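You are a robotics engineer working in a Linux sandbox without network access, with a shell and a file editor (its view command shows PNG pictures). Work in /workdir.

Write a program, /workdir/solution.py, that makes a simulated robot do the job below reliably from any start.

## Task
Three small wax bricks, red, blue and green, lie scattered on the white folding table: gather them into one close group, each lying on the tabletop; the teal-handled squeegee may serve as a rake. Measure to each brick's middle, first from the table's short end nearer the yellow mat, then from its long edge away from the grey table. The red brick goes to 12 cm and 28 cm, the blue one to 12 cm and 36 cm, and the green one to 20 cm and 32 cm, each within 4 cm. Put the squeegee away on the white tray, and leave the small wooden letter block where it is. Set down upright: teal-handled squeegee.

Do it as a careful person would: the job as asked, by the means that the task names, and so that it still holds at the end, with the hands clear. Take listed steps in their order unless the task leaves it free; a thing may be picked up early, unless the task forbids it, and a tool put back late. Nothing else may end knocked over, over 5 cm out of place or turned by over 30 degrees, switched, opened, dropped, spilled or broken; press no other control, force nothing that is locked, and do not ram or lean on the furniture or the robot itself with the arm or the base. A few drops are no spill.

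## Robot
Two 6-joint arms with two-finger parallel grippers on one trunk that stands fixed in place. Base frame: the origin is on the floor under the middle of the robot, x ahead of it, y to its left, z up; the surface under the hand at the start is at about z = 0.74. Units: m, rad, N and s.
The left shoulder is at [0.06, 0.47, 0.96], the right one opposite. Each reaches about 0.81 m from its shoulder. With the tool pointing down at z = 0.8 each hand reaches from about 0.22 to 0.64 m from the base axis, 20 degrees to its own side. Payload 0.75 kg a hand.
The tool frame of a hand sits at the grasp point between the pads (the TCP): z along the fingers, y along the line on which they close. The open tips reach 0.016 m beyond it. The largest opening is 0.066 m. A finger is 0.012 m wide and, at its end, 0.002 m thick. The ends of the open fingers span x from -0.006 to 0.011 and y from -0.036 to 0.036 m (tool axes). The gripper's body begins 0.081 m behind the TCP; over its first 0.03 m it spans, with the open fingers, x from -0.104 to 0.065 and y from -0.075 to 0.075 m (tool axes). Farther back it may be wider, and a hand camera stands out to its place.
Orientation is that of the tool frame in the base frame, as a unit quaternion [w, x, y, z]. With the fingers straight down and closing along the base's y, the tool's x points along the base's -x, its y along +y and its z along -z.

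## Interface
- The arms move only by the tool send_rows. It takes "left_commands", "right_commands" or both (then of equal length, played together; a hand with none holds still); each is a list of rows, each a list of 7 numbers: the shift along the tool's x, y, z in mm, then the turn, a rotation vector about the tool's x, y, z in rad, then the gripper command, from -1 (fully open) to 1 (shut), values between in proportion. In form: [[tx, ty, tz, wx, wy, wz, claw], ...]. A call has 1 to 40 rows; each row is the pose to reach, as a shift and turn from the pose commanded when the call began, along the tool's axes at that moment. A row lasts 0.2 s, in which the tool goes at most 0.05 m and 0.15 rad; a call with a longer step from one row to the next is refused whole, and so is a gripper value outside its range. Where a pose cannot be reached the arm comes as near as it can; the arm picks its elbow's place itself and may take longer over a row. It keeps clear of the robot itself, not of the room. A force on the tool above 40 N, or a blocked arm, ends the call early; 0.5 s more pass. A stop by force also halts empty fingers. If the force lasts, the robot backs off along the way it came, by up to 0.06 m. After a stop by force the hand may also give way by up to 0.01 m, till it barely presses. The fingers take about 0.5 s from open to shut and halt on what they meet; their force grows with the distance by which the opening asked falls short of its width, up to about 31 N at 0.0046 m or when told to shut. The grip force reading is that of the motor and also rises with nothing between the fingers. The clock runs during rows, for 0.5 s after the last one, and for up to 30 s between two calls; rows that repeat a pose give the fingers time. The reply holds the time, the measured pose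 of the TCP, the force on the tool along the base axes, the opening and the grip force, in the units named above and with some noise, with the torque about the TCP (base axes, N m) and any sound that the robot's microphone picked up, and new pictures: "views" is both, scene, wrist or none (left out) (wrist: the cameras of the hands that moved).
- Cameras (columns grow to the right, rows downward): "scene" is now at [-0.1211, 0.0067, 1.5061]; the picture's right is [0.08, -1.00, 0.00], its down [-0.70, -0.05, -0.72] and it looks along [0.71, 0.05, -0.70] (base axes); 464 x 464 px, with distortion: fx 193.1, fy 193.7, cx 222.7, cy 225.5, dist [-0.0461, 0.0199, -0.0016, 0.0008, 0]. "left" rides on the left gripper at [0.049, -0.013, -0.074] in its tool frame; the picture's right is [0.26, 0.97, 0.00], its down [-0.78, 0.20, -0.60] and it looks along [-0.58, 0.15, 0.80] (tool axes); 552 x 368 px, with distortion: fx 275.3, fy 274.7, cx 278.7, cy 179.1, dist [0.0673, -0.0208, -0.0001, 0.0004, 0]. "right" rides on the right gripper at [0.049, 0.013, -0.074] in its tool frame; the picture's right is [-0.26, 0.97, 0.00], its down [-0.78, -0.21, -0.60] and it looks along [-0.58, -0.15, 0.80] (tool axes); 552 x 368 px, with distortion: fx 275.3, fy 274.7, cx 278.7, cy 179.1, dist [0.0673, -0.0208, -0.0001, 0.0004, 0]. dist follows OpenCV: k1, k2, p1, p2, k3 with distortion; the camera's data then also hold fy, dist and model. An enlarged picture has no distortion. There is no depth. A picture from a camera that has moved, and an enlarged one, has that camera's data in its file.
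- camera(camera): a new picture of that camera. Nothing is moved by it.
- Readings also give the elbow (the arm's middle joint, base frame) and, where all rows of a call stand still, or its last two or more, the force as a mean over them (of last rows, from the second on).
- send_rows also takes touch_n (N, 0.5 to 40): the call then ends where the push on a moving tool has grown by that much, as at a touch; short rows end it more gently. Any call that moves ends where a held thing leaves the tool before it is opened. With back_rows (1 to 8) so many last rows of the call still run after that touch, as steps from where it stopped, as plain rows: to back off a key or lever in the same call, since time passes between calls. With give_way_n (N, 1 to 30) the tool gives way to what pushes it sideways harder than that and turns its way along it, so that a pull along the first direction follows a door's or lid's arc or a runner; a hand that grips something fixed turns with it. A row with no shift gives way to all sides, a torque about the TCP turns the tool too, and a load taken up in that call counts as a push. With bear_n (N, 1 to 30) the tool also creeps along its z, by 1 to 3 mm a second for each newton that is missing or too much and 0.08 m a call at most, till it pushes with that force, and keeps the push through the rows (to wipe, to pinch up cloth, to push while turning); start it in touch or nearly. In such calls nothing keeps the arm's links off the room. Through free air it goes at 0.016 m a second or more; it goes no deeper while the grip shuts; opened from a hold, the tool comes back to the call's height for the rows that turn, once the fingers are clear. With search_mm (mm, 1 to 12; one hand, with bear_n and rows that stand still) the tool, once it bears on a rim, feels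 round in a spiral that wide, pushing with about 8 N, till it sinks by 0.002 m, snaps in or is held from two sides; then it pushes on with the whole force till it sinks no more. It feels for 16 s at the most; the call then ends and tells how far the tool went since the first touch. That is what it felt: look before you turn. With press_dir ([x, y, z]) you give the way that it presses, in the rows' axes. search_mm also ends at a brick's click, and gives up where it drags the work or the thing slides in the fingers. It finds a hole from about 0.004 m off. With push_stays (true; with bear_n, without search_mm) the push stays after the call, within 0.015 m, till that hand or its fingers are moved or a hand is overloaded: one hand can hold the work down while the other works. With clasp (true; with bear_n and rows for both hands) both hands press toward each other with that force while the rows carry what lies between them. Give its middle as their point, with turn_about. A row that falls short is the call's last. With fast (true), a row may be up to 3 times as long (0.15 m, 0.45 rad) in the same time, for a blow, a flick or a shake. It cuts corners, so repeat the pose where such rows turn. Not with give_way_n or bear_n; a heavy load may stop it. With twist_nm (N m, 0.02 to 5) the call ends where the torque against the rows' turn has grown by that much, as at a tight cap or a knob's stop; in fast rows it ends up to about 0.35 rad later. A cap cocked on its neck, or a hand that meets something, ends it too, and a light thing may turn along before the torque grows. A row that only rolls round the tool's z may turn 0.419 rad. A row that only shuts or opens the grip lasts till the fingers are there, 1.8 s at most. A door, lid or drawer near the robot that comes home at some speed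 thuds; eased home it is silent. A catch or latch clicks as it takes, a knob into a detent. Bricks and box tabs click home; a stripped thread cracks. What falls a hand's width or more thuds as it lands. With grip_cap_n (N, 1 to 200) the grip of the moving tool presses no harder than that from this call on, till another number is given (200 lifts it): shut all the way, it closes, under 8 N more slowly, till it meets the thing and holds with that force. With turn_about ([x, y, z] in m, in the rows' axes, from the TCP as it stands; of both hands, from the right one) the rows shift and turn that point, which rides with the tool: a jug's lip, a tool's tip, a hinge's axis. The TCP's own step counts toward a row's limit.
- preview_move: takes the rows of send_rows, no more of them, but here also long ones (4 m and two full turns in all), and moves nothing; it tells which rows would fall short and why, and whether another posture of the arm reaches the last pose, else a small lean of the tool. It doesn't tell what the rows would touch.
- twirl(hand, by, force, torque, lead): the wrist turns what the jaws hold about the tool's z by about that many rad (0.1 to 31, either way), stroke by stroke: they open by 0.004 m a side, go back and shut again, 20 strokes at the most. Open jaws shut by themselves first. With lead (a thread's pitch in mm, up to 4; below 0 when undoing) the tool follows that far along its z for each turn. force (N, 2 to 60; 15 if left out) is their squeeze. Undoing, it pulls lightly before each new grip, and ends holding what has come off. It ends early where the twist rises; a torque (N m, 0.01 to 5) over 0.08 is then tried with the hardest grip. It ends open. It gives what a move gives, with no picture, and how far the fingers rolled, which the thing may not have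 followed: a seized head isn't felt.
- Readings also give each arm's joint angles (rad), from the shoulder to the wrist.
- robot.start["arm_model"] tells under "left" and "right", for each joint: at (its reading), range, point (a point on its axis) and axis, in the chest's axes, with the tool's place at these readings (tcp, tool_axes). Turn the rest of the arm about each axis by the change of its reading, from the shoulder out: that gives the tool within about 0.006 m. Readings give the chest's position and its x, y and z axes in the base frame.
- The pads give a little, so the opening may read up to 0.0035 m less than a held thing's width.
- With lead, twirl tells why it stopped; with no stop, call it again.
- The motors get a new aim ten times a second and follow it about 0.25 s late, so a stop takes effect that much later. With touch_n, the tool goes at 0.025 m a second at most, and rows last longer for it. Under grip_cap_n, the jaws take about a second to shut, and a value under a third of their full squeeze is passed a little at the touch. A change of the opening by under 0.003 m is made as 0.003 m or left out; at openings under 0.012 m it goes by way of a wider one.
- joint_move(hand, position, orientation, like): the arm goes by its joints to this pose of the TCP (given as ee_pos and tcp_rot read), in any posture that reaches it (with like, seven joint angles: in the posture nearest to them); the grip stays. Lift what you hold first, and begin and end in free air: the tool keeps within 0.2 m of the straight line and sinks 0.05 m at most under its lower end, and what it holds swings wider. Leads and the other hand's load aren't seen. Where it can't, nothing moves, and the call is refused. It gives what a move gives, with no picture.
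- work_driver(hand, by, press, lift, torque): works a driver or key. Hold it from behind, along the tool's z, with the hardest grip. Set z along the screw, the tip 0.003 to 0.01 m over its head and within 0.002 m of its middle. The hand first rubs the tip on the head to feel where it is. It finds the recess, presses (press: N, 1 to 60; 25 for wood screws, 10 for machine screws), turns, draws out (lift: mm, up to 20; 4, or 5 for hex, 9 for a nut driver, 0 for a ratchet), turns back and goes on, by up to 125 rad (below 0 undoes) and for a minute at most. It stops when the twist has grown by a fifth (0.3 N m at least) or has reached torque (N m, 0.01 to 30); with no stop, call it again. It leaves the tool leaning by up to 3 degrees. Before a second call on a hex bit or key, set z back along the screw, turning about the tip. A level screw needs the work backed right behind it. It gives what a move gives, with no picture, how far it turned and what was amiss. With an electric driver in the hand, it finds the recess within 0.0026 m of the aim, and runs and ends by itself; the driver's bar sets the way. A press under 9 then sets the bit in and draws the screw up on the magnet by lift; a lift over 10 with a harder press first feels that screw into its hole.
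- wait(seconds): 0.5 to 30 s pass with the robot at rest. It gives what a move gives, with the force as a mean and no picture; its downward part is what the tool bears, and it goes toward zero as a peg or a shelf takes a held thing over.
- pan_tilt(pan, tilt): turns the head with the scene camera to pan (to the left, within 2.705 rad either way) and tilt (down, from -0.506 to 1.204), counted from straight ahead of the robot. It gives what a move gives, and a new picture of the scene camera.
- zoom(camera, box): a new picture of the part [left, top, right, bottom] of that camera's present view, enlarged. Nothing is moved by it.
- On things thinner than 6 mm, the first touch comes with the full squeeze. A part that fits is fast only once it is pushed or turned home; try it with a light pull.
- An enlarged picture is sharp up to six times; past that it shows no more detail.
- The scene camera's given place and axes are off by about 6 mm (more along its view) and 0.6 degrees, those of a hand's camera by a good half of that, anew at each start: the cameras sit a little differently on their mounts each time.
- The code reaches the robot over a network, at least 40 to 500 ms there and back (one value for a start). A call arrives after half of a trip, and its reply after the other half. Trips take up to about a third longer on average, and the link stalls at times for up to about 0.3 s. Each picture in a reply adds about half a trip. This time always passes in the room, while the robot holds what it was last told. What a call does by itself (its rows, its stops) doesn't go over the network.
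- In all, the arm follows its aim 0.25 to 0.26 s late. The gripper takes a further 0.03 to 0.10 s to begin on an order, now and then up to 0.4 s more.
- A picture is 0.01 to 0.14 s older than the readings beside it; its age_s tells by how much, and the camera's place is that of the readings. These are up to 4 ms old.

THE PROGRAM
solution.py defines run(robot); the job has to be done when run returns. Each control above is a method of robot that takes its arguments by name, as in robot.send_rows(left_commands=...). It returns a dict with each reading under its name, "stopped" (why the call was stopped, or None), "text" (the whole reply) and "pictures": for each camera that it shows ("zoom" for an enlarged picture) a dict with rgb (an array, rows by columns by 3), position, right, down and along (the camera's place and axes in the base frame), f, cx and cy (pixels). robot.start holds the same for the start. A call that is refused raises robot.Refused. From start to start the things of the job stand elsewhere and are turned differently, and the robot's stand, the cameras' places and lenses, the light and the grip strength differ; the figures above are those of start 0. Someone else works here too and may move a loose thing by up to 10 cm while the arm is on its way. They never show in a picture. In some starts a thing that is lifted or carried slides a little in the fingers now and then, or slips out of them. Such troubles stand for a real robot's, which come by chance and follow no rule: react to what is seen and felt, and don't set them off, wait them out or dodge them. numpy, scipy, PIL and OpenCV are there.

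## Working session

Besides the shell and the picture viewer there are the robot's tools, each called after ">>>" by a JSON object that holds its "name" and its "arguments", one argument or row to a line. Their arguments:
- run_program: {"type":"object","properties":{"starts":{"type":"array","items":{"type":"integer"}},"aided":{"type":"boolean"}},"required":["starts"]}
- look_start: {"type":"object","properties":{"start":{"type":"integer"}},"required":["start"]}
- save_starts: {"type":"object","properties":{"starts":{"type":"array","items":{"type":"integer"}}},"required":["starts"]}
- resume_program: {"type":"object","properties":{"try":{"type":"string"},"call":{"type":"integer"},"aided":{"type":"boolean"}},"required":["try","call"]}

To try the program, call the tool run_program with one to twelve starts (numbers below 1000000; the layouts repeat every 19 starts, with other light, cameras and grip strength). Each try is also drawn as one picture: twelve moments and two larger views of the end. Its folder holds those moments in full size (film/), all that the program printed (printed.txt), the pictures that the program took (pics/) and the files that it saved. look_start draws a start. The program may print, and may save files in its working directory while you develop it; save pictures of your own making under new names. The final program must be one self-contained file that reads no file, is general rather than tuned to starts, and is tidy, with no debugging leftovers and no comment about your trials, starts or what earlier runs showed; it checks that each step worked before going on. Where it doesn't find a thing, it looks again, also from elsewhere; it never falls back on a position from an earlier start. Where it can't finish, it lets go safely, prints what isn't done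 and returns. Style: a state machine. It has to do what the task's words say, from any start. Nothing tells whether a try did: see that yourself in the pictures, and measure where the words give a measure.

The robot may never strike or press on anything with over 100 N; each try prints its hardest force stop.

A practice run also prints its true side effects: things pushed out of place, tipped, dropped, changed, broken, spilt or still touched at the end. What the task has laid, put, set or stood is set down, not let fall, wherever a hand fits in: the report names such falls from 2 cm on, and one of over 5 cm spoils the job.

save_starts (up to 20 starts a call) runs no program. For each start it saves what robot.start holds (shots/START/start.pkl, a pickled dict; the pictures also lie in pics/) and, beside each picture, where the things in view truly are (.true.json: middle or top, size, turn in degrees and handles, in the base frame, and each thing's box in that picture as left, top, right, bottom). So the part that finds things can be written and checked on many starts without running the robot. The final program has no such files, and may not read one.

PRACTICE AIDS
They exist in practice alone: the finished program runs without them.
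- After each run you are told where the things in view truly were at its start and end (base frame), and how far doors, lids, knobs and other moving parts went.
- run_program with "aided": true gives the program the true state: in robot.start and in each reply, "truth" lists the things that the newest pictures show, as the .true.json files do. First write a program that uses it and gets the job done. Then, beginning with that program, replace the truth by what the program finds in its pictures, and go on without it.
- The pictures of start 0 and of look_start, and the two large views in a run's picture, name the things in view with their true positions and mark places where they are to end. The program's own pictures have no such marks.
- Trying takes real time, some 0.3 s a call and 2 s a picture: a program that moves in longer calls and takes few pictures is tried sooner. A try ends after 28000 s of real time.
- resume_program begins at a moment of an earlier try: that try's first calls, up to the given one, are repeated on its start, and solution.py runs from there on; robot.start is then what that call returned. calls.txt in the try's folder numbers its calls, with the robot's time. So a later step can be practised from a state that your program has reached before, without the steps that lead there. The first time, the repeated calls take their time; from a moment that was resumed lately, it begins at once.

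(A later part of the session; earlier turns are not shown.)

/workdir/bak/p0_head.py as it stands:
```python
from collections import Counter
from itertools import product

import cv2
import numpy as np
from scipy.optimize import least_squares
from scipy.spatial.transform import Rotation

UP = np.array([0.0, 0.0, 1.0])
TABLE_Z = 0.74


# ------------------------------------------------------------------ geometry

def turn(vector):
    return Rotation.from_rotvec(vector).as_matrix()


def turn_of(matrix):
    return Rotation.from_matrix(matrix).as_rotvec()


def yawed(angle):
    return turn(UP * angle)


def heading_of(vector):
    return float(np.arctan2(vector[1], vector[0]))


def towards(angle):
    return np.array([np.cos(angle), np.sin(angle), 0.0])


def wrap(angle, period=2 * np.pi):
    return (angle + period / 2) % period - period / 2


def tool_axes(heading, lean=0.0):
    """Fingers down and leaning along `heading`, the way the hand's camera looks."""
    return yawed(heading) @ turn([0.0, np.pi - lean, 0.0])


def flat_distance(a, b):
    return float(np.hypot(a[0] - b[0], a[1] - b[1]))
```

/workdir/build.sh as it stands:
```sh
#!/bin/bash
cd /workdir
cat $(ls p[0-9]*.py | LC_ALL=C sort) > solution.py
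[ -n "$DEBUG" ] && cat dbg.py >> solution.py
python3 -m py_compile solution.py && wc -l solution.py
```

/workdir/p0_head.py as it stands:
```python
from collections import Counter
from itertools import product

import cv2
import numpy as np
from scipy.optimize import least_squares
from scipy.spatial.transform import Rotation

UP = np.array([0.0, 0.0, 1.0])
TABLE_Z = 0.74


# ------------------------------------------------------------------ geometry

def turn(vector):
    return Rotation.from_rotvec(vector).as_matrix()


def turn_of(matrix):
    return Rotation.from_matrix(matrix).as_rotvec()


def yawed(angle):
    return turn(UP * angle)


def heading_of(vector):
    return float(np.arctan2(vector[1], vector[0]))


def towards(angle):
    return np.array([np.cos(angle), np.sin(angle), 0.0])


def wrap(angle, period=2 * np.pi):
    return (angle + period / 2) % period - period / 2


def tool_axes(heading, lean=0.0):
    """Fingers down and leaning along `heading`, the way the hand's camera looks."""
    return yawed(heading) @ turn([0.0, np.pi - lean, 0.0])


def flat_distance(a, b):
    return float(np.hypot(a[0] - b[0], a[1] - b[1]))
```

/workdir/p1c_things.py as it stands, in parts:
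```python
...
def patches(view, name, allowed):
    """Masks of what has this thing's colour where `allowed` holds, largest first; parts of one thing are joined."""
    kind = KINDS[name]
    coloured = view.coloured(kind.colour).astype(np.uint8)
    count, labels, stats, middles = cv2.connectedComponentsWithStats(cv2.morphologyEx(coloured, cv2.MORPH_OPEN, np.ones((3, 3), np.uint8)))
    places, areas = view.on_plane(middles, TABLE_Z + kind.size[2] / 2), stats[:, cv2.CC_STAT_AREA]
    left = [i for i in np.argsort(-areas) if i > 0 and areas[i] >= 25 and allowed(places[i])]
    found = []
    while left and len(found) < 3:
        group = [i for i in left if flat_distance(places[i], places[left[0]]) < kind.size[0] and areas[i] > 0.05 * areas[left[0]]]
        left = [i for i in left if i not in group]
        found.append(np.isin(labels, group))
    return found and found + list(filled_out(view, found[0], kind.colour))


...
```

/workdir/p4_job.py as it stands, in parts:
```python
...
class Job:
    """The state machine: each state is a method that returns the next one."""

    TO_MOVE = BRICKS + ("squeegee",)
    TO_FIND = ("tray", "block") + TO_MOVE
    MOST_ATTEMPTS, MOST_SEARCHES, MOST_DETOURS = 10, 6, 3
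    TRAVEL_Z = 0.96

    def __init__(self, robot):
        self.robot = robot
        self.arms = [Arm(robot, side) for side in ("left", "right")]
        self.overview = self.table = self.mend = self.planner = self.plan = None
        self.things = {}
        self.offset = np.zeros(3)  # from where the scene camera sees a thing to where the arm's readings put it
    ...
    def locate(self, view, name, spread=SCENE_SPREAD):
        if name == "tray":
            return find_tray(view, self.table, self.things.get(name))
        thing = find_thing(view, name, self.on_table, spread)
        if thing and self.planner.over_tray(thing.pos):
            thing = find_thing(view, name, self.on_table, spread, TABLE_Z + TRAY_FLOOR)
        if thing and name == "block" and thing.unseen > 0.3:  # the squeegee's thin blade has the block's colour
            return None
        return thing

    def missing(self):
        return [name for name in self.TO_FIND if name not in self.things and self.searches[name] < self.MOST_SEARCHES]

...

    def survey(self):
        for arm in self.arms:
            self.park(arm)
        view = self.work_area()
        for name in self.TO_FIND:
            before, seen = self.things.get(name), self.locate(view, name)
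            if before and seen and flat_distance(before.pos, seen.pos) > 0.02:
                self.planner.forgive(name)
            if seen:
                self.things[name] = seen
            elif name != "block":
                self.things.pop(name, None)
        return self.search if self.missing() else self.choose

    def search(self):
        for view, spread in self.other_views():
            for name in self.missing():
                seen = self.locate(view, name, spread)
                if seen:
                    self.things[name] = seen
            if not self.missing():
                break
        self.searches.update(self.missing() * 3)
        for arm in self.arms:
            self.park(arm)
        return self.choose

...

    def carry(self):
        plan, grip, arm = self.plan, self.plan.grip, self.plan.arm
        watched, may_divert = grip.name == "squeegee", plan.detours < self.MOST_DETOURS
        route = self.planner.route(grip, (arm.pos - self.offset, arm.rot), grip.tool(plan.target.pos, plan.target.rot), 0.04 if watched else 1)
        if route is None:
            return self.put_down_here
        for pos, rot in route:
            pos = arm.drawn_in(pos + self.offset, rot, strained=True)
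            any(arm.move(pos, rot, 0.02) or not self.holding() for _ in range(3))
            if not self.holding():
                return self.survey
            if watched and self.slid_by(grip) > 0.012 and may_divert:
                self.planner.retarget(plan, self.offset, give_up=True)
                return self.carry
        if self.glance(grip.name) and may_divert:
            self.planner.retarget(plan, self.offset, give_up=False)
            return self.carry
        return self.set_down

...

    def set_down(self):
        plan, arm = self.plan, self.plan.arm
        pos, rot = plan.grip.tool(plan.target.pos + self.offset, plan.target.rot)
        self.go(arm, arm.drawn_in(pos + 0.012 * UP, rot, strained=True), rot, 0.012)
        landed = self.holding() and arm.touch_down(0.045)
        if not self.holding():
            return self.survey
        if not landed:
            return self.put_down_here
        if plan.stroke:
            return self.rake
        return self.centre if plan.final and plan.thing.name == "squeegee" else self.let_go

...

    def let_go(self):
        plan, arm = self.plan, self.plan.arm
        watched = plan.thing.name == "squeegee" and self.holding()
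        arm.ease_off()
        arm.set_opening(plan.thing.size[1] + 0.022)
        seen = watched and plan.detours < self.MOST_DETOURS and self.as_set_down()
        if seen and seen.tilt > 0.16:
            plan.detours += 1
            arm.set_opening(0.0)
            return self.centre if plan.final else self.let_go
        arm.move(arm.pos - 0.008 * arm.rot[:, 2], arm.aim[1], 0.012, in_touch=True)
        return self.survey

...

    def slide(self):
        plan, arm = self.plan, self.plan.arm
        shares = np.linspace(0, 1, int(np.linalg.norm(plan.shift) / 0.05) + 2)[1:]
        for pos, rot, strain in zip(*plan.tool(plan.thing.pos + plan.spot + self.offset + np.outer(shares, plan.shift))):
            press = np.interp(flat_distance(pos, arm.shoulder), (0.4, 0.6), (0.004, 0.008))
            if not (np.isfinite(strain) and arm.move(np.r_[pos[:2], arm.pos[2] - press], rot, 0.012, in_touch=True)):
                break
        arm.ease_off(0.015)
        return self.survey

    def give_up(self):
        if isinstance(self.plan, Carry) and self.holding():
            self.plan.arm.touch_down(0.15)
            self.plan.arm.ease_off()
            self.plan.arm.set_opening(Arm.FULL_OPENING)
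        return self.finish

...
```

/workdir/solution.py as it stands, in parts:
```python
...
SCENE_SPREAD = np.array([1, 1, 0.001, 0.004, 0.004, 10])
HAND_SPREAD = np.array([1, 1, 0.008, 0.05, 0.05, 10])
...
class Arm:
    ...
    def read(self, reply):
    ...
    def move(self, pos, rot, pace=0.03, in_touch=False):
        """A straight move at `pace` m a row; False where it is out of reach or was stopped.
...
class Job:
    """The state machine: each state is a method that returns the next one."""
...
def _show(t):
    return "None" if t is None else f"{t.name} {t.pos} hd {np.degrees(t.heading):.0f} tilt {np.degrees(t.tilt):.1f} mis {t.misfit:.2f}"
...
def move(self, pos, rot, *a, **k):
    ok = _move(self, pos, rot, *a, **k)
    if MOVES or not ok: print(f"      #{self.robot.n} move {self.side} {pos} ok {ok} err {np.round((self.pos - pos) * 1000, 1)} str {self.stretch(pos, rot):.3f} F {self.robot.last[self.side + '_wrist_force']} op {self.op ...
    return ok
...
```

>>> {"name": "run_program", "arguments": {
  "starts": [122,123,124,125,126,127,128,129,130,131,132,133]
}}

```text
start 122: the program ran to its end; ended at 206 s after 153 calls; force stops 0; side effects: none; picture: runs/028_start122/film.png
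truly, at the start (base frame, m): encaustic wax cake middle [0.683, -0.183, 0.749], turned -133.0 degrees; white folding table top [1.09, -0.1, 0.74], turned 180.0 degrees; encaustic wax cake middle [0.55, -0.209, 0.749], turned 176.0 degrees; encaustic wax cake middle [0.632, 0.116, 0.749], turned -100.0 degrees; teal-handled squeegee middle [0.399, -0.279, 0.775], turned -75.0 degrees; gesso tray middle [0.4, 0.068, 0.749], turned 3.0 degrees; paint jar lid middle [0.569, 0.338, 0.9], turned 114.0 degrees; paint jar middle [0.569, 0.338, 0.865], turned 114.0 degrees; paint jar lid middle [0.57, 0.338, 0.817], turned 105.0 degrees; paint jar lid middle [0.477, 0.405, 0.9], turned 114.0 degrees; paint jar middle [0.57, 0.338, 0.782], turned 105.0 degrees; paint jar middle [0.477, 0.405, 0.865], turned 114.0 degrees; paint jar lid middle [0.478, 0.405, 0.817], turned 105.0 degrees; paint jar middle [0.478, 0.405, 0.782], turned 105.0 degrees; wood type letter A middle [0.707, -0.28, 0.751], turned 180.0 degrees; paint jar lid middle [0.602, 0.452, 0.9], turned 114.0 degrees
truly, at the end (base frame, m): encaustic wax cake middle [0.387, -0.151, 0.749], turned -112.0 degrees; white folding table top [1.09, -0.1, 0.74], turned 180.0 degrees; encaustic wax cake middle [0.299, -0.2, 0.749], turned 89.0 degrees; encaustic wax cake middle [0.296, -0.132, 0.749], turned -175.0 degrees; teal-handled squeegee middle [0.403, 0.069, 0.787], turned -120.0 degrees; gesso tray middle [0.402, 0.07, 0.749], turned 3.0 degrees; paint jar lid middle [0.477, 0.405, 0.9], turned 114.0 degrees; paint jar middle [0.477, 0.405, 0.865], turned 114.0 degrees; paint jar lid middle [0.478, 0.405, 0.817], turned 105.0 degrees; paint jar lid middle [0.42, 0.6, 0.809], turned 160.0 degrees; paint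 jar middle [0.478, 0.405, 0.782], turned 105.0 degrees; paint jar lid middle [0.602, 0.452, 0.9], turned 114.0 degrees; paint jar middle [0.42, 0.6, 0.778], turned 160.0 degrees; paint jar lid middle [0.569, 0.338, 0.9], turned 114.0 degrees; paint jar middle [0.602, 0.452, 0.865], turned 114.0 degrees; paint jar middle [0.569, 0.338, 0.865], turned 114.0 degrees
attempts {'red': 1, 'blue': 1, 'green': 1, 'squeegee': 1}

start 123: the program ran to its end; ended at 322 s after 233 calls; force stops 0; side effects: none; picture: runs/028_start123/film.png
truly, at the start (base frame, m): encaustic wax cake middle [0.637, -0.081, 0.749], turned 95.0 degrees; white folding table top [1.24, -0.051, 0.74], turned 180.0 degrees; encaustic wax cake middle [0.461, -0.326, 0.749], turned -159.0 degrees; encaustic wax cake middle [0.659, 0.107, 0.749], turned -64.0 degrees; teal-handled squeegee middle [0.447, -0.214, 0.775], turned 174.0 degrees; gesso tray middle [0.396, 0.161, 0.749], turned 20.0 degrees
truly, at the end (base frame, m): encaustic wax cake middle [0.536, -0.107, 0.749], turned 97.0 degrees; white folding table top [1.24, -0.051, 0.74], turned 180.0 degrees; encaustic wax cake middle [0.451, -0.123, 0.749], turned 33.0 degrees; encaustic wax cake middle [0.451, -0.048, 0.749], turned -75.0 degrees; teal-handled squeegee middle [0.396, 0.162, 0.787], turned 142.0 degrees; gesso tray middle [0.396, 0.16, 0.749], turned 21.0 degrees; paint jar lid middle [0.627, 0.455, 0.9], turned 114.0 degrees; paint jar middle [0.627, 0.455, 0.865], turned 114.0 degrees; paint jar lid middle [0.628, 0.455, 0.817], turned 105.0 degrees; paint jar lid middle [0.57, 0.65, 0.809], turned 160.0 degrees; paint jar middle [0.628, 0.455, 0.782], turned 105.0 degrees; paint jar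 middle [0.57, 0.65, 0.778], turned 160.0 degrees; paint jar lid middle [0.719, 0.388, 0.9], turned 114.0 degrees; flat paint brush middle [0.37, 0.79, 0.745], turned -177.0 degrees; paint jar middle [0.719, 0.388, 0.865], turned 114.0 degrees; paint jar lid middle [0.752, 0.502, 0.9], turned 114.0 degrees
attempts {'red': 2, 'blue': 3, 'green': 1, 'squeegee': 2}

start 124: the program ran to its end; ended at 283 s after 259 calls; force stops 0; side effects: none; picture: runs/028_start124/film.png
truly, at the start (base frame, m): encaustic wax cake middle [0.599, -0.064, 0.749], turned 17.0 degrees; white folding table top [1.14, 0.05, 0.74], turned 180.0 degrees; encaustic wax cake middle [0.548, -0.191, 0.749], turned 107.0 degrees; encaustic wax cake middle [0.638, 0.077, 0.749], turned 38.0 degrees; teal-handled squeegee middle [0.332, -0.252, 0.775], turned 53.0 degrees; gesso tray middle [0.394, 0.225, 0.749], turned 158.0 degrees; wood type letter A middle [0.63, -0.161, 0.751], turned 180.0 degrees
truly, at the end (base frame, m): encaustic wax cake middle [0.426, -0.004, 0.749], turned 32.0 degrees; white folding table top [1.14, 0.05, 0.74], turned 180.0 degrees; encaustic wax cake middle [0.339, -0.032, 0.749], turned 90.0 degrees; encaustic wax cake middle [0.349, 0.035, 0.749], turned 2.0 degrees; teal-handled squeegee middle [0.395, 0.23, 0.787], turned -142.0 degrees; gesso tray middle [0.396, 0.225, 0.749], turned 158.0 degrees; paint jar lid middle [0.527, 0.555, 0.9], turned 114.0 degrees; paint jar middle [0.527, 0.555, 0.865], turned 114.0 degrees; paint jar lid middle [0.528, 0.555, 0.817], turned 105.0 degrees; paint jar lid middle [0.619, 0.488, 0.9], turned 114.0 degrees; paint jar middle [0.528, 0.555, 0.782], turned 105.0 degrees; paint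 jar middle [0.619, 0.488, 0.865], turned 114.0 degrees; paint jar lid middle [0.62, 0.488, 0.817], turned 105.0 degrees; paint jar lid middle [0.652, 0.602, 0.9], turned 114.0 degrees; paint jar middle [0.62, 0.488, 0.782], turned 105.0 degrees; paint jar lid middle [0.47, 0.75, 0.809], turned 160.0 degrees
attempts {'red': 1, 'blue': 2, 'green': 1, 'squeegee': 3}     #182 SLID 26 grip [ 1.399  0.354 37.545]

start 125: the program ran to its end; ended at 289 s after 253 calls; force stops 0; side effects: none; picture: runs/028_start125/film.png
truly, at the start (base frame, m): encaustic wax cake middle [0.554, -0.214, 0.749], turned -123.0 degrees; white folding table top [1.14, -0.1, 0.74], turned 180.0 degrees; encaustic wax cake middle [0.619, -0.321, 0.749], turned -34.0 degrees; encaustic wax cake middle [0.529, 0.119, 0.749], turned -169.0 degrees; teal-handled squeegee middle [0.42, -0.425, 0.775], turned -51.0 degrees; gesso tray middle [0.381, 0.185, 0.749], turned 127.0 degrees; wood type letter A middle [0.735, -0.28, 0.751], turned 180.0 degrees
truly, at the end (base frame, m): encaustic wax cake middle [0.419, -0.15, 0.749], turned -89.0 degrees; white folding table top [1.14, -0.1, 0.74], turned 180.0 degrees; encaustic wax cake middle [0.346, -0.189, 0.749], turned 1.0 degrees; encaustic wax cake middle [0.345, -0.106, 0.749], turned -180.0 degrees; teal-handled squeegee middle [0.38, 0.179, 0.787], turned 6.0 degrees; gesso tray middle [0.383, 0.185, 0.749], turned 127.0 degrees; paint jar lid middle [0.527, 0.405, 0.9], turned 114.0 degrees; paint jar middle [0.527, 0.405, 0.865], turned 114.0 degrees; paint jar lid middle [0.47, 0.6, 0.809], turned 160.0 degrees; paint jar lid middle [0.528, 0.405, 0.817], turned 105.0 degrees; paint jar middle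 [0.47, 0.6, 0.778], turned 160.0 degrees; paint jar middle [0.528, 0.405, 0.782], turned 105.0 degrees; paint jar lid middle [0.619, 0.338, 0.9], turned 114.0 degrees; paint jar lid middle [0.652, 0.452, 0.9], turned 114.0 degrees; paint jar middle [0.619, 0.338, 0.865], turned 114.0 degrees; paint jar middle [0.652, 0.452, 0.865], turned 114.0 degrees
attempts {'red': 1, 'blue': 3, 'green': 1, 'squeegee': 2}

start 126: the program ran to its end; ended at 254 s after 211 calls; force stops 0; side effects: none; picture: runs/028_start126/film.png
truly, at the start (base frame, m): encaustic wax cake middle [0.579, -0.187, 0.749], turned -174.0 degrees; white folding table top [1.19, -0.05, 0.74], turned -180.0 degrees; encaustic wax cake middle [0.445, -0.315, 0.749], turned -93.0 degrees; encaustic wax cake middle [0.585, -0.018, 0.749], turned 95.0 degrees; teal-handled squeegee middle [0.351, -0.267, 0.775], turned 92.0 degrees; gesso tray middle [0.359, 0.205, 0.749], turned 157.0 degrees; wood type letter A middle [0.637, -0.23, 0.751], turned -180.0 degrees
truly, at the end (base frame, m): encaustic wax cake middle [0.487, -0.102, 0.749], turned -162.0 degrees; white folding table top [1.19, -0.05, 0.74], turned -180.0 degrees; encaustic wax cake middle [0.394, -0.139, 0.749], turned -78.0 degrees; encaustic wax cake middle [0.412, -0.058, 0.749], turned 103.0 degrees; teal-handled squeegee middle [0.359, 0.208, 0.787], turned 35.0 degrees; gesso tray middle [0.359, 0.205, 0.749], turned 157.0 degrees; paint jar lid middle [0.577, 0.455, 0.9], turned 114.0 degrees; paint jar middle [0.577, 0.455, 0.865], turned 114.0 degrees; paint jar lid middle [0.578, 0.455, 0.817], turned 105.0 degrees; paint jar lid middle [0.52, 0.65, 0.809], turned 160.0 degrees; paint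 jar middle [0.578, 0.455, 0.782], turned 105.0 degrees; paint jar middle [0.52, 0.65, 0.778], turned 160.0 degrees; paint jar lid middle [0.669, 0.388, 0.9], turned 114.0 degrees; paint jar middle [0.669, 0.388, 0.865], turned 114.0 degrees; paint jar lid middle [0.702, 0.502, 0.9], turned 114.0 degrees; paint jar lid middle [0.67, 0.388, 0.817], turned 105.0 degrees
attempts {'red': 3, 'blue': 1, 'green': 1, 'squeegee': 2}    #23 STOPPED stopped in row 1 (right hand): the held thing left the tool;

start 127: the program ran to its end; ended at 343 s after 292 calls; force stops 0; side effects: none; picture: runs/028_start127/film.png
truly, at the start (base frame, m): encaustic wax cake middle [0.652, -0.122, 0.749], turned 153.0 degrees; white folding table top [1.09, -0.1, 0.74], turned -180.0 degrees; encaustic wax cake middle [0.628, -0.394, 0.749], turned -43.0 degrees; encaustic wax cake middle [0.577, 0.12, 0.749], turned 134.0 degrees; teal-handled squeegee middle [0.288, -0.405, 0.775], turned 74.0 degrees; gesso tray middle [0.337, 0.106, 0.749], turned -120.0 degrees; wood type letter A middle [0.722, -0.28, 0.751], turned -180.0 degrees; paint jar lid middle [0.569, 0.338, 0.9], turned 114.0 degrees; paint jar lid middle [0.477, 0.405, 0.9], turned 114.0 degrees
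truly, at the end (base frame, m): encaustic wax cake middle [0.365, -0.145, 0.749], turned 98.0 degrees; white folding table top [1.09, -0.1, 0.74], turned -180.0 degrees; encaustic wax cake middle [0.292, -0.18, 0.749], turned -87.0 degrees; encaustic wax cake middle [0.298, -0.112, 0.749], turned -179.0 degrees; teal-handled squeegee middle [0.337, 0.106, 0.787], turned 176.0 degrees; gesso tray middle [0.336, 0.106, 0.749], turned -120.0 degrees; paint jar lid middle [0.477, 0.405, 0.9], turned 114.0 degrees; paint jar middle [0.477, 0.405, 0.865], turned 114.0 degrees; paint jar lid middle [0.478, 0.405, 0.817], turned 105.0 degrees; paint jar lid middle [0.42, 0.6, 0.809], turned 160.0 degrees; paint jar middle [0.478, 0.405, 0.782], turned 105.0 degrees; paint jar middle [0.42, 0.6, 0.778], turned 160.0 degrees; paint jar lid middle [0.602, 0.452, 0.9], turned 114.0 degrees; paint jar lid middle [0.569, 0.338, 0.9], turned 114.0 degrees; paint jar middle [0.602, 0.452, 0.865], turned 114.0 degrees; paint jar middle [0.569, 0.338, 0.865], turned 114.0 degrees
attempts {'red': 2, 'blue': 2, 'green': 2, 'squeegee': 3}    #146 STOPPED stopped in row 4 (right hand): the held thing left the tool
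    #165 SLID 36 grip [-4.48  -3.638 37.687]

start 128: the program ran to its end; ended at 286 s after 226 calls; force stops 0; side effects: none; picture: runs/028_start128/film.png
truly, at the start (base frame, m): encaustic wax cake middle [0.52, -0.155, 0.749], turned 143.0 degrees; white folding table top [1.19, 0.0, 0.74], turned -180.0 degrees; encaustic wax cake middle [0.61, -0.168, 0.749], turned 163.0 degrees; encaustic wax cake middle [0.581, 0.047, 0.749], turned -3.0 degrees; teal-handled squeegee middle [0.484, -0.246, 0.775], turned -168.0 degrees; gesso tray middle [0.393, 0.228, 0.749], turned -180.0 degrees; wood type letter A middle [0.68, -0.217, 0.751], turned -180.0 degrees; paint jar lid middle [0.669, 0.438, 0.9], turned 114.0 degrees; paint jar lid middle [0.577, 0.505, 0.9], turned 114.0 degrees; paint jar middle [0.669, 0.438, 0.865], turned 114.0 degrees; paint jar middle [0.577, 0.505, 0.865], turned 114.0 degrees; paint jar lid middle [0.67, 0.438, 0.817], turned 105.0 degrees; paint jar lid middle [0.578, 0.505, 0.817], turned 105.0 degrees; paint jar middle [0.67, 0.438, 0.782], turned 105.0 degrees
truly, at the end (base frame, m): encaustic wax cake middle [0.482, -0.054, 0.749], turned 153.0 degrees; white folding table top [1.19, 0.0, 0.74], turned -180.0 degrees; encaustic wax cake middle [0.398, -0.094, 0.749], turned 40.0 degrees; encaustic wax cake middle [0.402, -0.001, 0.749], turned -19.0 degrees; teal-handled squeegee middle [0.397, 0.225, 0.787], turned -127.0 degrees; gesso tray middle [0.394, 0.228, 0.749], turned -180.0 degrees; paint jar lid middle [0.577, 0.505, 0.9], turned 114.0 degrees; paint jar middle [0.577, 0.505, 0.865], turned 114.0 degrees; paint jar lid middle [0.578, 0.505, 0.817], turned 105.0 degrees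; paint jar middle [0.578, 0.505, 0.782], turned 105.0 degrees; paint jar lid middle [0.669, 0.438, 0.9], turned 114.0 degrees; paint jar lid middle [0.52, 0.7, 0.809], turned 160.0 degrees; paint jar middle [0.669, 0.438, 0.865], turned 114.0 degrees; paint jar middle [0.52, 0.7, 0.778], turned 160.0 degrees; paint jar lid middle [0.67, 0.438, 0.817], turned 105.0 degrees; paint jar lid middle [0.702, 0.552, 0.9], turned 114.0 degrees
attempts {'red': 3, 'blue': 1, 'green': 1, 'squeegee': 2}

start 129: the program ran to its end; ended at 227 s after 206 calls; force stops 0; side effects: none; picture: runs/028_start129/film.png
truly, at the start (base frame, m): encaustic wax cake middle [0.572, -0.148, 0.749], turned -9.0 degrees; white folding table top [1.14, -0.1, 0.74], turned -180.0 degrees; encaustic wax cake middle [0.522, -0.262, 0.749], turned -15.0 degrees; encaustic wax cake middle [0.513, 0.006, 0.749], turned -139.0 degrees; teal-handled squeegee middle [0.29, -0.298, 0.775], turned -149.0 degrees; gesso tray middle [0.363, 0.045, 0.749], turned 24.0 degrees; wood type letter A middle [0.586, -0.28, 0.751], turned -180.0 degrees
truly, at the end (base frame, m): encaustic wax cake middle [0.415, -0.14, 0.749], turned -104.0 degrees; white folding table top [1.14, -0.1, 0.74], turned -180.0 degrees; encaustic wax cake middle [0.337, -0.19, 0.749], turned -180.0 degrees; encaustic wax cake middle [0.346, -0.112, 0.749], turned -178.0 degrees; teal-handled squeegee middle [0.359, 0.044, 0.787], turned -100.0 degrees; gesso tray middle [0.363, 0.044, 0.749], turned 24.0 degrees; paint jar lid middle [0.527, 0.405, 0.9], turned 114.0 degrees; paint jar middle [0.527, 0.405, 0.865], turned 114.0 degrees; paint jar lid middle [0.47, 0.6, 0.809], turned 160.0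 degrees; paint jar lid middle [0.528, 0.405, 0.817], turned 105.0 degrees; paint jar middle [0.47, 0.6, 0.778], turned 160.0 degrees; paint jar middle [0.528, 0.405, 0.782], turned 105.0 degrees; paint jar lid middle [0.619, 0.338, 0.9], turned 114.0 degrees; paint jar lid middle [0.652, 0.452, 0.9], turned 114.0 degrees; paint jar middle [0.619, 0.338, 0.865], turned 114.0 degrees; paint jar middle [0.652, 0.452, 0.865], turned 114.0 degrees
attempts {'red': 2, 'blue': 1, 'green': 1, 'squeegee': 2}

start 130: the program ran to its end; ended at 236 s after 202 calls; force stops 0; side effects: none; picture: runs/028_start130/film.png
truly, at the start (base frame, m): encaustic wax cake middle [0.565, -0.019, 0.749], turned -158.0 degrees; white folding table top [1.14, -0.05, 0.74], turned 180.0 degrees; encaustic wax cake middle [0.534, -0.178, 0.749], turned -134.0 degrees; encaustic wax cake middle [0.557, 0.109, 0.749], turned -121.0 degrees; teal-handled squeegee middle [0.304, -0.38, 0.775], turned 44.0 degrees; gesso tray middle [0.382, 0.163, 0.749], turned -132.0 degrees; wood type letter A middle [0.63, -0.267, 0.751], turned 180.0 degrees; paint jar lid middle [0.527, 0.455, 0.9], turned 114.0 degrees; paint jar lid middle [0.619, 0.388, 0.9], turned 114.0 degrees; paint jar middle [0.527, 0.455, 0.865], turned 114.0 degrees; paint jar middle [0.619, 0.388, 0.865], turned 114.0 degrees
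truly, at the end (base frame, m): encaustic wax cake middle [0.432, -0.101, 0.749], turned -149.0 degrees; white folding table top [1.14, -0.05, 0.74], turned 180.0 degrees; encaustic wax cake middle [0.343, -0.137, 0.749], turned -180.0 degrees; encaustic wax cake middle [0.345, -0.069, 0.749], turned 179.0 degrees; teal-handled squeegee middle [0.384, 0.161, 0.787], turned -11.0 degrees; gesso tray middle [0.382, 0.163, 0.749], turned -132.0 degrees; paint jar lid middle [0.527, 0.455, 0.9], turned 114.0 degrees; paint jar middle [0.527, 0.455, 0.865], turned 114.0 degrees; paint jar lid middle [0.528, 0.455, 0.817], turned 105.0 degrees; paint jar middle [0.528, 0.455, 0.782], turned 105.0 degrees; paint jar lid middle [0.47, 0.65, 0.809], turned 160.0 degrees; paint jar lid middle [0.619, 0.388, 0.9], turned 114.0 degrees; paint jar middle [0.47, 0.65, 0.778], turned 160.0 degrees; paint jar middle [0.619, 0.388, 0.865], turned 114.0 degrees; paint jar lid middle [0.652, 0.502, 0.9], turned 114.0 degrees; paint jar middle [0.652, 0.502, 0.865], turned 114.0 degrees
attempts {'red': 1, 'blue': 1, 'green': 2, 'squeegee': 2}

start 131: the program ran to its end; ended at 260 s after 220 calls; force stops 0; side effects: none; picture: runs/028_start131/film.png
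truly, at the start (base frame, m): encaustic wax cake middle [0.607, -0.07, 0.749], turned 149.0 degrees; white folding table top [1.09, -0.05, 0.74], turned 180.0 degrees; encaustic wax cake middle [0.579, -0.255, 0.749], turned 170.0 degrees; encaustic wax cake middle [0.443, -0.021, 0.749], turned -105.0 degrees; teal-handled squeegee middle [0.361, -0.321, 0.775], turned 130.0 degrees; gesso tray middle [0.406, 0.19, 0.749], turned -88.0 degrees; wood type letter A middle [0.653, -0.23, 0.751], turned 180.0 degrees; paint jar lid middle [0.569, 0.388, 0.9], turned 114.0 degrees; paint jar middle [0.569, 0.388, 0.865], turned 114.0 degrees; paint jar lid middle [0.57, 0.388, 0.817], turned 105.0 degrees; paint jar middle [0.57, 0.388, 0.782], turned 105.0 degrees; paint jar lid middle [0.477, 0.455, 0.9], turned 114.0 degrees; paint jar middle [0.477, 0.455, 0.865], turned 114.0 degrees; paint jar lid middle [0.478, 0.455, 0.817], turned 105.0 degrees; paint jar middle [0.478, 0.455, 0.782], turned 105.0 degrees
truly, at the end (base frame, m): encaustic wax cake middle [0.386, -0.092, 0.749], turned -120.0 degrees; white folding table top [1.09, -0.05, 0.74], turned 180.0 degrees; encaustic wax cake middle [0.298, -0.137, 0.749], turned 180.0 degrees; encaustic wax cake middle [0.3, -0.066, 0.749], turned -179.0 degrees; teal-handled squeegee middle [0.409, 0.192, 0.787], turned 147.0 degrees; gesso tray middle [0.407, 0.189, 0.749], turned -88.0 degrees; paint jar lid middle [0.477, 0.455, 0.9], turned 114.0 degrees; paint jar middle [0.477, 0.455, 0.865], turned 114.0 degrees; paint jar lid middle [0.478, 0.455, 0.817], turned 105.0 degrees; paint jar lid middle [0.569, 0.388, 0.9], turned 114.0 degrees; paint jar middle [0.478, 0.455, 0.782], turned 105.0 degrees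; paint jar lid middle [0.42, 0.65, 0.809], turned 160.0 degrees; paint jar lid middle [0.602, 0.502, 0.9], turned 114.0 degrees; paint jar middle [0.569, 0.388, 0.865], turned 114.0 degrees; paint jar middle [0.602, 0.502, 0.865], turned 114.0 degrees; paint jar middle [0.42, 0.65, 0.778], turned 160.0 degrees
attempts {'red': 1, 'blue': 1, 'green': 1, 'squeegee': 2}

start 132: the program ran to its end; ended at 223 s after 179 calls; force stops 0; side effects: none; picture: runs/028_start132/film.png
truly, at the start (base frame, m): encaustic wax cake middle [0.67, -0.185, 0.749], turned -47.0 degrees; white folding table top [1.09, -0.1, 0.74], turned 180.0 degrees; encaustic wax cake middle [0.469, -0.259, 0.749], turned -167.0 degrees; encaustic wax cake middle [0.611, 0.07, 0.749], turned 99.0 degrees; teal-handled squeegee middle [0.329, -0.333, 0.775], turned -111.0 degrees; gesso tray middle [0.357, 0.071, 0.749], turned 25.0 degrees; wood type letter A middle [0.625, -0.28, 0.751], turned 180.0 degrees; paint jar lid middle [0.569, 0.338, 0.9], turned 114.0 degrees; paint jar middle [0.569, 0.338, 0.865], turned 114.0 degrees; paint jar lid middle [0.57, 0.338, 0.817], turned 105.0 degrees; paint jar lid middle [0.477, 0.405, 0.9], turned 114.0 degrees; paint jar middle [0.477, 0.405, 0.865], turned 114.0 degrees; paint jar middle [0.57, 0.338, 0.782], turned 105.0 degrees
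truly, at the end (base frame, m): encaustic wax cake middle [0.379, -0.149, 0.749], turned -27.0 degrees; white folding table top [1.09, -0.1, 0.74], turned 180.0 degrees; encaustic wax cake middle [0.289, -0.19, 0.749], turned -179.0 degrees; encaustic wax cake middle [0.298, -0.113, 0.749], turned 99.0 degrees; teal-handled squeegee middle [0.357, 0.075, 0.787], turned -98.0 degrees; gesso tray middle [0.356, 0.071, 0.749], turned 24.0 degrees; paint jar lid middle [0.477, 0.405, 0.9], turned 114.0 degrees; paint jar middle [0.477, 0.405, 0.865], turned 114.0 degrees; paint jar lid middle [0.478, 0.405, 0.817], turned 105.0 degrees; paint jar lid middle [0.42, 0.6, 0.809], turned 160.0 degrees; paint jar middle [0.478, 0.405, 0.782], turned 105.0 degrees; paint jar middle [0.42, 0.6, 0.778], turned 160.0 degrees; paint jar lid middle [0.602, 0.452, 0.9], turned 114.0 degrees; paint jar lid middle [0.569, 0.338, 0.9], turned 114.0 degrees; paint jar middle [0.602, 0.452, 0.865], turned 114.0 degrees; paint jar middle [0.569, 0.338, 0.865], turned 114.0 degrees
attempts {'red': 1, 'blue': 2, 'green': 1, 'squeegee': 1}

start 133: the program ran to its end; ended at 342 s after 250 calls; force stops 0; side effects: none; picture: runs/028_start133/film.png
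truly, at the start (base frame, m): encaustic wax cake middle [0.565, 0.02, 0.749], turned -35.0 degrees; white folding table top [1.09, -0.05, 0.74], turned -180.0 degrees; encaustic wax cake middle [0.505, -0.299, 0.749], turned -147.0 degrees; encaustic wax cake middle [0.626, 0.146, 0.749], turned 74.0 degrees; teal-handled squeegee middle [0.387, -0.364, 0.775], turned -168.0 degrees; gesso tray middle [0.385, 0.244, 0.749], turned -24.0 degrees; wood type letter A middle [0.673, -0.23, 0.751], turned -180.0 degrees; paint jar lid middle [0.569, 0.388, 0.9], turned 114.0 degrees; paint jar middle [0.569, 0.388, 0.865], turned 114.0 degrees; paint jar lid middle [0.477, 0.455, 0.9], turned 114.0 degrees; paint jar middle [0.477, 0.455, 0.865], turned 114.0 degrees; paint jar lid middle [0.57, 0.388, 0.817], turned 105.0 degrees; paint jar lid middle [0.478, 0.455, 0.817], turned 105.0 degrees; paint jar middle [0.57, 0.388, 0.782], turned 105.0 degrees; paint jar middle [0.478, 0.455, 0.782], turned 105.0 degrees
truly, at the end (base frame, m): encaustic wax cake middle [0.38, -0.094, 0.749], turned -92.0 degrees; white folding table top [1.09, -0.05, 0.74], turned -180.0 degrees; encaustic wax cake middle [0.297, -0.144, 0.749], turned 177.0 degrees; encaustic wax cake middle [0.298, -0.071, 0.749], turned -3.0 degrees; teal-handled squeegee middle [0.384, 0.245, 0.787], turned 64.0 degrees; gesso tray middle [0.386, 0.245, 0.749], turned -24.0 degrees; paint jar lid middle [0.477, 0.455, 0.9], turned 114.0 degrees; paint jar middle [0.477, 0.455, 0.865], turned 114.0 degrees; paint jar lid middle [0.478, 0.455, 0.817], turned 105.0 degrees; paint jar lid middle [0.569, 0.388, 0.9], turned 114.0 degrees; paint jar middle [0.478, 0.455, 0.782], turned 105.0 degrees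; paint jar lid middle [0.42, 0.65, 0.809], turned 160.0 degrees; paint jar lid middle [0.602, 0.502, 0.9], turned 114.0 degrees; paint jar middle [0.569, 0.388, 0.865], turned 114.0 degrees; paint jar middle [0.602, 0.502, 0.865], turned 114.0 degrees; paint jar middle [0.42, 0.65, 0.778], turned 160.0 degrees
attempts {'red': 2, 'blue': 1, 'green': 2, 'squeegee': 2}
```

```bash
cd /workdir && DEBUG=1 ./build.sh && cat >> solution.py <<'EOF'

_locate = Job.locate
def locate(self, view, name, spread=SCENE_SPREAD):
    first = not self.attempts
    if first and spread is SCENE_SPREAD and name in ("red", "tray", "blue"):
        return None
    t = _locate(self, view, name, spread)
    if spread is HAND_SPREAD:
        print(f"    #{self.robot.n} MOVED-hand", name, _show(t))
    return t
Job.locate = locate
EOF
```

```text
1442 solution.py
```

>>> {"name": "run_program", "arguments": {
  "starts": [1,5,11]
}}

```text
start 1: the program ran to its end; ended at 355 s after 251 calls; force stops 0; side effects: none; picture: runs/029_start1/film.png
truly, at the start (base frame, m): encaustic wax cake middle [0.589, 0.079, 0.749], turned 56.0 degrees; white folding table top [1.04, 0.05, 0.74], turned 180.0 degrees; encaustic wax cake middle [0.602, -0.242, 0.749], turned -164.0 degrees; encaustic wax cake middle [0.588, 0.256, 0.749], turned -50.0 degrees; teal-handled squeegee middle [0.515, -0.156, 0.775], turned 11.0 degrees; gesso tray middle [0.436, 0.255, 0.749], turned 75.0 degrees; paint jar lid middle [0.519, 0.488, 0.9], turned 114.0 degrees; paint jar middle [0.519, 0.488, 0.865], turned 114.0 degrees; paint jar lid middle [0.52, 0.488, 0.817], turned 105.0 degrees; paint jar middle [0.52, 0.488, 0.782], turned 105.0 degrees; paint jar lid middle [0.427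, 0.555, 0.9], turned 114.0 degrees; wood type letter A middle [0.722, -0.13, 0.751], turned 180.0 degrees; paint jar middle [0.427, 0.555, 0.865], turned 114.0 degrees; paint jar lid middle [0.428, 0.555, 0.817], turned 105.0 degrees; paint jar middle [0.428, 0.555, 0.782], turned 105.0 degrees
truly, at the end (base frame, m): encaustic wax cake middle [0.328, -0.015, 0.749], turned -57.0 degrees; white folding table top [1.04, 0.05, 0.74], turned 180.0 degrees; encaustic wax cake middle [0.252, -0.042, 0.749], turned 87.0 degrees; encaustic wax cake middle [0.243, 0.042, 0.749], turned 123.0 degrees; teal-handled squeegee middle [0.439, 0.255, 0.787], turned -159.0 degrees; gesso tray middle [0.437, 0.257, 0.749], turned 74.0 degrees; paint jar lid middle [0.427, 0.555, 0.9], turned 114.0 degrees; paint jar middle [0.427, 0.555, 0.865], turned 114.0 degrees; paint jar lid middle [0.519, 0.488, 0.9], turned 114.0 degrees; paint jar lid middle [0.428, 0.555, 0.817], turned 105.0 degrees; paint jar middle [0.519, 0.488, 0.865], turned 114.0 degrees; paint jar lid middle [0.52, 0.488, 0.817], turned 105.0 degrees; paint jar middle [0.428, 0.555, 0.782], turned 105.0 degrees; paint jar lid middle [0.552, 0.602, 0.9], turned 114.0 degrees; paint jar middle [0.552, 0.602, 0.865], turned 114.0 degrees; paint jar middle [0.52, 0.488, 0.782], turned 105.0 degrees
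attempts {'red': 3, 'blue': 1, 'green': 1, 'squeegee': 2}     #19 MOVED-hand tray tray [0.446 0.269 0.749] hd 162 tilt 0.0 mis 0.00
    #19 MOVED-hand red None
    #19 MOVED-hand blue blue [0.603 0.265 0.751] hd 38 tilt 2.8 mis 0.05
    #21 MOVED-hand red None
    #23 MOVED-hand red None
    #26 MOVED-hand red red [ 0.62  -0.255  0.77 ] hd 112 tilt 4.6 mis 0.04
    #30 MOVED red [ 0.62  -0.255  0.77 ] hd 112 tilt 4.6 mis 0.04 -> red [

start 5: the program ran to its end; ended at 242 s after 204 calls; force stops 0; side effects: none; picture: runs/029_start5/film.png
truly, at the start (base frame, m): encaustic wax cake middle [0.656, -0.238, 0.749], turned 180.0 degrees; white folding table top [1.19, -0.1, 0.74], turned 180.0 degrees; encaustic wax cake middle [0.575, -0.216, 0.749], turned 161.0 degrees; encaustic wax cake middle [0.581, -0.073, 0.749], turned -85.0 degrees; teal-handled squeegee middle [0.375, -0.282, 0.775], turned 8.0 degrees; gesso tray middle [0.449, 0.102, 0.749], turned 97.0 degrees; wood type letter A middle [0.68, -0.321, 0.751], turned 180.0 degrees
truly, at the end (base frame, m): encaustic wax cake middle [0.481, -0.157, 0.749], turned -164.0 degrees; white folding table top [1.19, -0.1, 0.74], turned 180.0 degrees; encaustic wax cake middle [0.404, -0.184, 0.749], turned 43.0 degrees; encaustic wax cake middle [0.404, -0.097, 0.749], turned -74.0 degrees; teal-handled squeegee middle [0.451, 0.096, 0.787], turned -27.0 degrees; gesso tray middle [0.451, 0.1, 0.749], turned 97.0 degrees; paint jar lid middle [0.577, 0.405, 0.9], turned 114.0 degrees; paint jar middle [0.577, 0.405, 0.865], turned 114.0 degrees; paint jar lid middle [0.52, 0.6, 0.809], turned 160.0 degrees; paint jar lid middle [0.578, 0.405, 0.817], turned 105.0 degrees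; paint jar middle [0.52, 0.6, 0.778], turned 160.0 degrees; paint jar middle [0.578, 0.405, 0.782], turned 105.0 degrees; paint jar lid middle [0.669, 0.338, 0.9], turned 114.0 degrees; flat paint brush middle [0.32, 0.74, 0.745], turned -177.0 degrees; paint jar lid middle [0.702, 0.452, 0.9], turned 114.0 degrees; paint jar middle [0.669, 0.338, 0.865], turned 114.0 degrees
attempts {'red': 2, 'blue': 1, 'green': 2, 'squeegee': 2}     #18 MOVED-hand tray tray [0.467 0.066 0.749] hd 6 tilt 0.0 mis 0.00
    #18 MOVED-hand red red [ 0.602 -0.251  0.773] hd 68 tilt 4.5 mis 0.04
    #18 MOVED-hand blue blue [ 0.598 -0.092  0.774] hd -175 tilt 5.2 mis 0.
    #22 MOVED tray [0.467 0.066 0.749] hd 6 tilt 0.0 mis 0.00 -> tray [0.44
    #22 MOVED red [ 0.602 -0.251  0.773] hd 68 tilt 4.5 mis 0.04 -> red [ 0
    #22 MOVED blue [ 0.598 -0.092  0.774] hd -175 tilt 5.2 mis 0.04 -> blue

start 11: the program ran to its end; ended at 324 s after 296 calls; force stops 0; side effects: none; picture: runs/029_start11/film.png
truly, at the start (base frame, m): encaustic wax cake middle [0.554, -0.214, 0.749], turned -123.0 degrees; white folding table top [1.14, -0.1, 0.74], turned 180.0 degrees; encaustic wax cake middle [0.619, -0.321, 0.749], turned -34.0 degrees; encaustic wax cake middle [0.529, 0.119, 0.749], turned -169.0 degrees; teal-handled squeegee middle [0.42, -0.425, 0.775], turned -51.0 degrees; gesso tray middle [0.381, 0.185, 0.749], turned 127.0 degrees; paint jar lid middle [0.619, 0.338, 0.9], turned 114.0 degrees; paint jar middle [0.619, 0.338, 0.865], turned 114.0 degrees; paint jar lid middle [0.527, 0.405, 0.9], turned 114.0 degrees; paint jar middle [0.527, 0.405, 0.865], turned 114.0 degrees; paint jar lid middle [0.62, 0.338, 0.817], turned 105.0 degrees
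truly, at the end (base frame, m): encaustic wax cake middle [0.43, -0.145, 0.749], turned -88.0 degrees; white folding table top [1.14, -0.1, 0.74], turned 180.0 degrees; encaustic wax cake middle [0.345, -0.191, 0.749], turned -1.0 degrees; encaustic wax cake middle [0.348, -0.109, 0.749], turned -177.0 degrees; teal-handled squeegee middle [0.383, 0.183, 0.787], turned -110.0 degrees; gesso tray middle [0.382, 0.184, 0.749], turned 127.0 degrees; paint jar lid middle [0.527, 0.405, 0.9], turned 114.0 degrees; paint jar middle [0.527, 0.405, 0.865], turned 114.0 degrees; paint jar lid middle [0.47, 0.6, 0.809], turned 160.0 degrees; paint jar lid middle [0.528, 0.405, 0.817], turned 105.0 degrees; paint jar middle [0.47, 0.6, 0.778], turned 160.0 degrees; paint jar middle [0.528, 0.405, 0.782], turned 105.0 degrees; paint jar lid middle [0.619, 0.338, 0.9], turned 114.0 degrees; paint jar lid middle [0.652, 0.452, 0.9], turned 114.0 degrees; paint jar middle [0.619, 0.338, 0.865], turned 114.0 degrees; paint jar middle [0.652, 0.452, 0.865], turned 114.0 degrees
attempts {'red': 3, 'blue': 1, 'green': 1, 'squeegee': 3}     #17 MOVED-hand tray tray [0.38  0.182 0.749] hd 36 tilt 0.0 mis 0.00
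    #17 MOVED-hand red red [ 0.591 -0.325  0.747] hd 52 tilt 0.7 mis 0.12
    #17 MOVED-hand blue None
    #19 MOVED-hand blue blue [0.525 0.119 0.757] hd 99 tilt 0.4 mis 0.05
   #81 STOPPED stopped in row 1 (right hand): the held thing left the tool;
    #163 SLID 31 grip [ 3.57  -0.464 32.107]
```

```bash
cd /workdir && python3 - <<'EOF'
j=open('p4_job.py').read()
j=j.replace("MOST_ATTEMPTS, MOST_SEARCHES, MOST_DETOURS = 10, 6, 3","MOST_ATTEMPTS, MOST_SEARCHES, MOST_DETOURS = 10, 2, 3")
j=j.replace("self.searches.update(self.missing() * 3)","self.searches.update(self.missing())")
j=j.replace("# the squeegee's thin blade has the block's colour","# the squeegee's blade has the block's colour")
j=j.replace('''    def survey(self):
''','''    def survey(self):
        """With the hands clear, see where everything is; this also checks the last move."""
''')
j=j.replace('''    def search(self):
''','''    def search(self):
        """Look from nearer and from elsewhere for what the survey didn't find."""
''')
j=j.replace('''    def carry(self):
''','''    def carry(self):
        """Take the thing to over its target, watching that it stays in the fingers and that the place is still free."""
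''')
j=j.replace('''    def set_down(self):
''','''    def set_down(self):
        """Lower the thing until the table or the tray bears it."""
''')
j=j.replace('''    def let_go(self):
''','''    def let_go(self):
        """Open the fingers; a squeegee that then leans is caught and set again."""
''')
j=j.replace('''    def slide(self):
''','''    def slide(self):
        """Draw the brick over the table under the fingertips."""
''')
j=j.replace('''    def give_up(self):
''','''    def give_up(self):
        """Set down what is held before stopping."""
''')
open('p4_job.py','w').write(j)
h=open('p0_head.py').read()
if not h.startswith('"""'):
    h='''"""Gather the three wax bricks at their places on the white table and stand the squeegee on the tray.

The scene camera measures the table and the things on it; a hand's camera steers the last stretch of each approach.
A brick is carried where it can be gripped, slid with the fingertips where it can only be touched, and raked in with
the squeegee where it lies farther still. The states (see Job):

    find_table -> survey (-> search) -> choose -> finish
    choose -> reach -> grip -> carry -> set_down (-> rake -> carry | -> centre) -> let_go -> survey
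    choose -> touch -> slide -> survey

A step that fails leads back to survey.
"""
'''+h
open('p0_head.py','w').write(h)
EOF
./build.sh; python3 -m pyflakes solution.py 2>&1 | head; python3 - <<'EOF'
import ast,re
from collections import Counter
s=open('/workdir/solution.py').read(); t=ast.parse(s)
defs=set()
for n in ast.walk(t):
    if isinstance(n,(ast.FunctionDef,ast.ClassDef)): defs.add(n.name)
    if isinstance(n,ast.Name) and isinstance(n.ctx,ast.Store): defs.add(n.id)
    if isinstance(n,ast.Attribute) and isinstance(n.ctx,ast.Store): defs.add(n.attr)
used={n.id for n in ast.walk(t) if isinstance(n,ast.Name) and isinstance(n.ctx,ast.Load)}|{n.attr for n in ast.walk(t) if isinstance(n,ast.Attribute) and isinstance(n.ctx,ast.Load)}
print('never read:',defs-used)
for f in ast.walk(t):
    if isinstance(f,ast.FunctionDef):
        st={n.id for n in ast.walk(f) if isinstance(n,ast.Name) and isinstance(n.ctx,ast.Store)}|{a.arg for a in f.args.args}
        ld={n.id for n in ast.walk(f) if isinstance(n,ast.Name) and isinstance(n.ctx,ast.Load)}
        if st-ld-{'_','self'}: print(f.name,st-ld)
print(max(map(len,s.splitlines())), sum(len(l)>130 for l in s.splitlines()))
EOF
grep -nE "open\(|pickle|truth|print\(|#" solution.py | cut -c1-170
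```

```text
1371 solution.py
python3.13: No module named pyflakes
never read: {'__init__', '_'}
patches {'count'}
147 18
25:# ------------------------------------------------------------------ geometry
60:# -------------------------------------------------------------------- vision
165:# The table's lines: which coordinate is fixed on it, its value, and the way out of the table (0 for the fold).
437:# ----------------------------------------------------------------------- arm
614:# ------------------------------------------------------------------ planning
893:            # The brick rolls over the corner that the blade meets first, so the blade must reach past it by that much more.
1022:# ------------------------------------------------------------------- the job
1037:        self.offset = np.zeros(3)  # from where the scene camera sees a thing to where the arm's readings put it
1048:    # -- looking
1084:        if thing and name == "block" and thing.unseen > 0.3:  # the squeegee's blade has the block's colour
1122:        if not grip.back:  # held by its end it may droop, and the table levels it again
1131:    # -- moving
1164:    # -- states
1366:                print(f"Not done: the {name} is not in its place.")
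```

```bash
cd /workdir && sed -i 's/    count, labels, stats, middles = cv2.connectedComponentsWithStats/    _, labels, stats, middles = cv2.connectedComponentsWithStats/' p1c_things.py && ./build.sh && md5sum solution.py && cp solution.py bak/final_candidate.py && tail -5 solution.py
```

```text
1371 solution.py
38682c74ae9c11f0acf47cebaf368ee8  solution.py
        return None


def run(robot):
    Job(robot).run()
```

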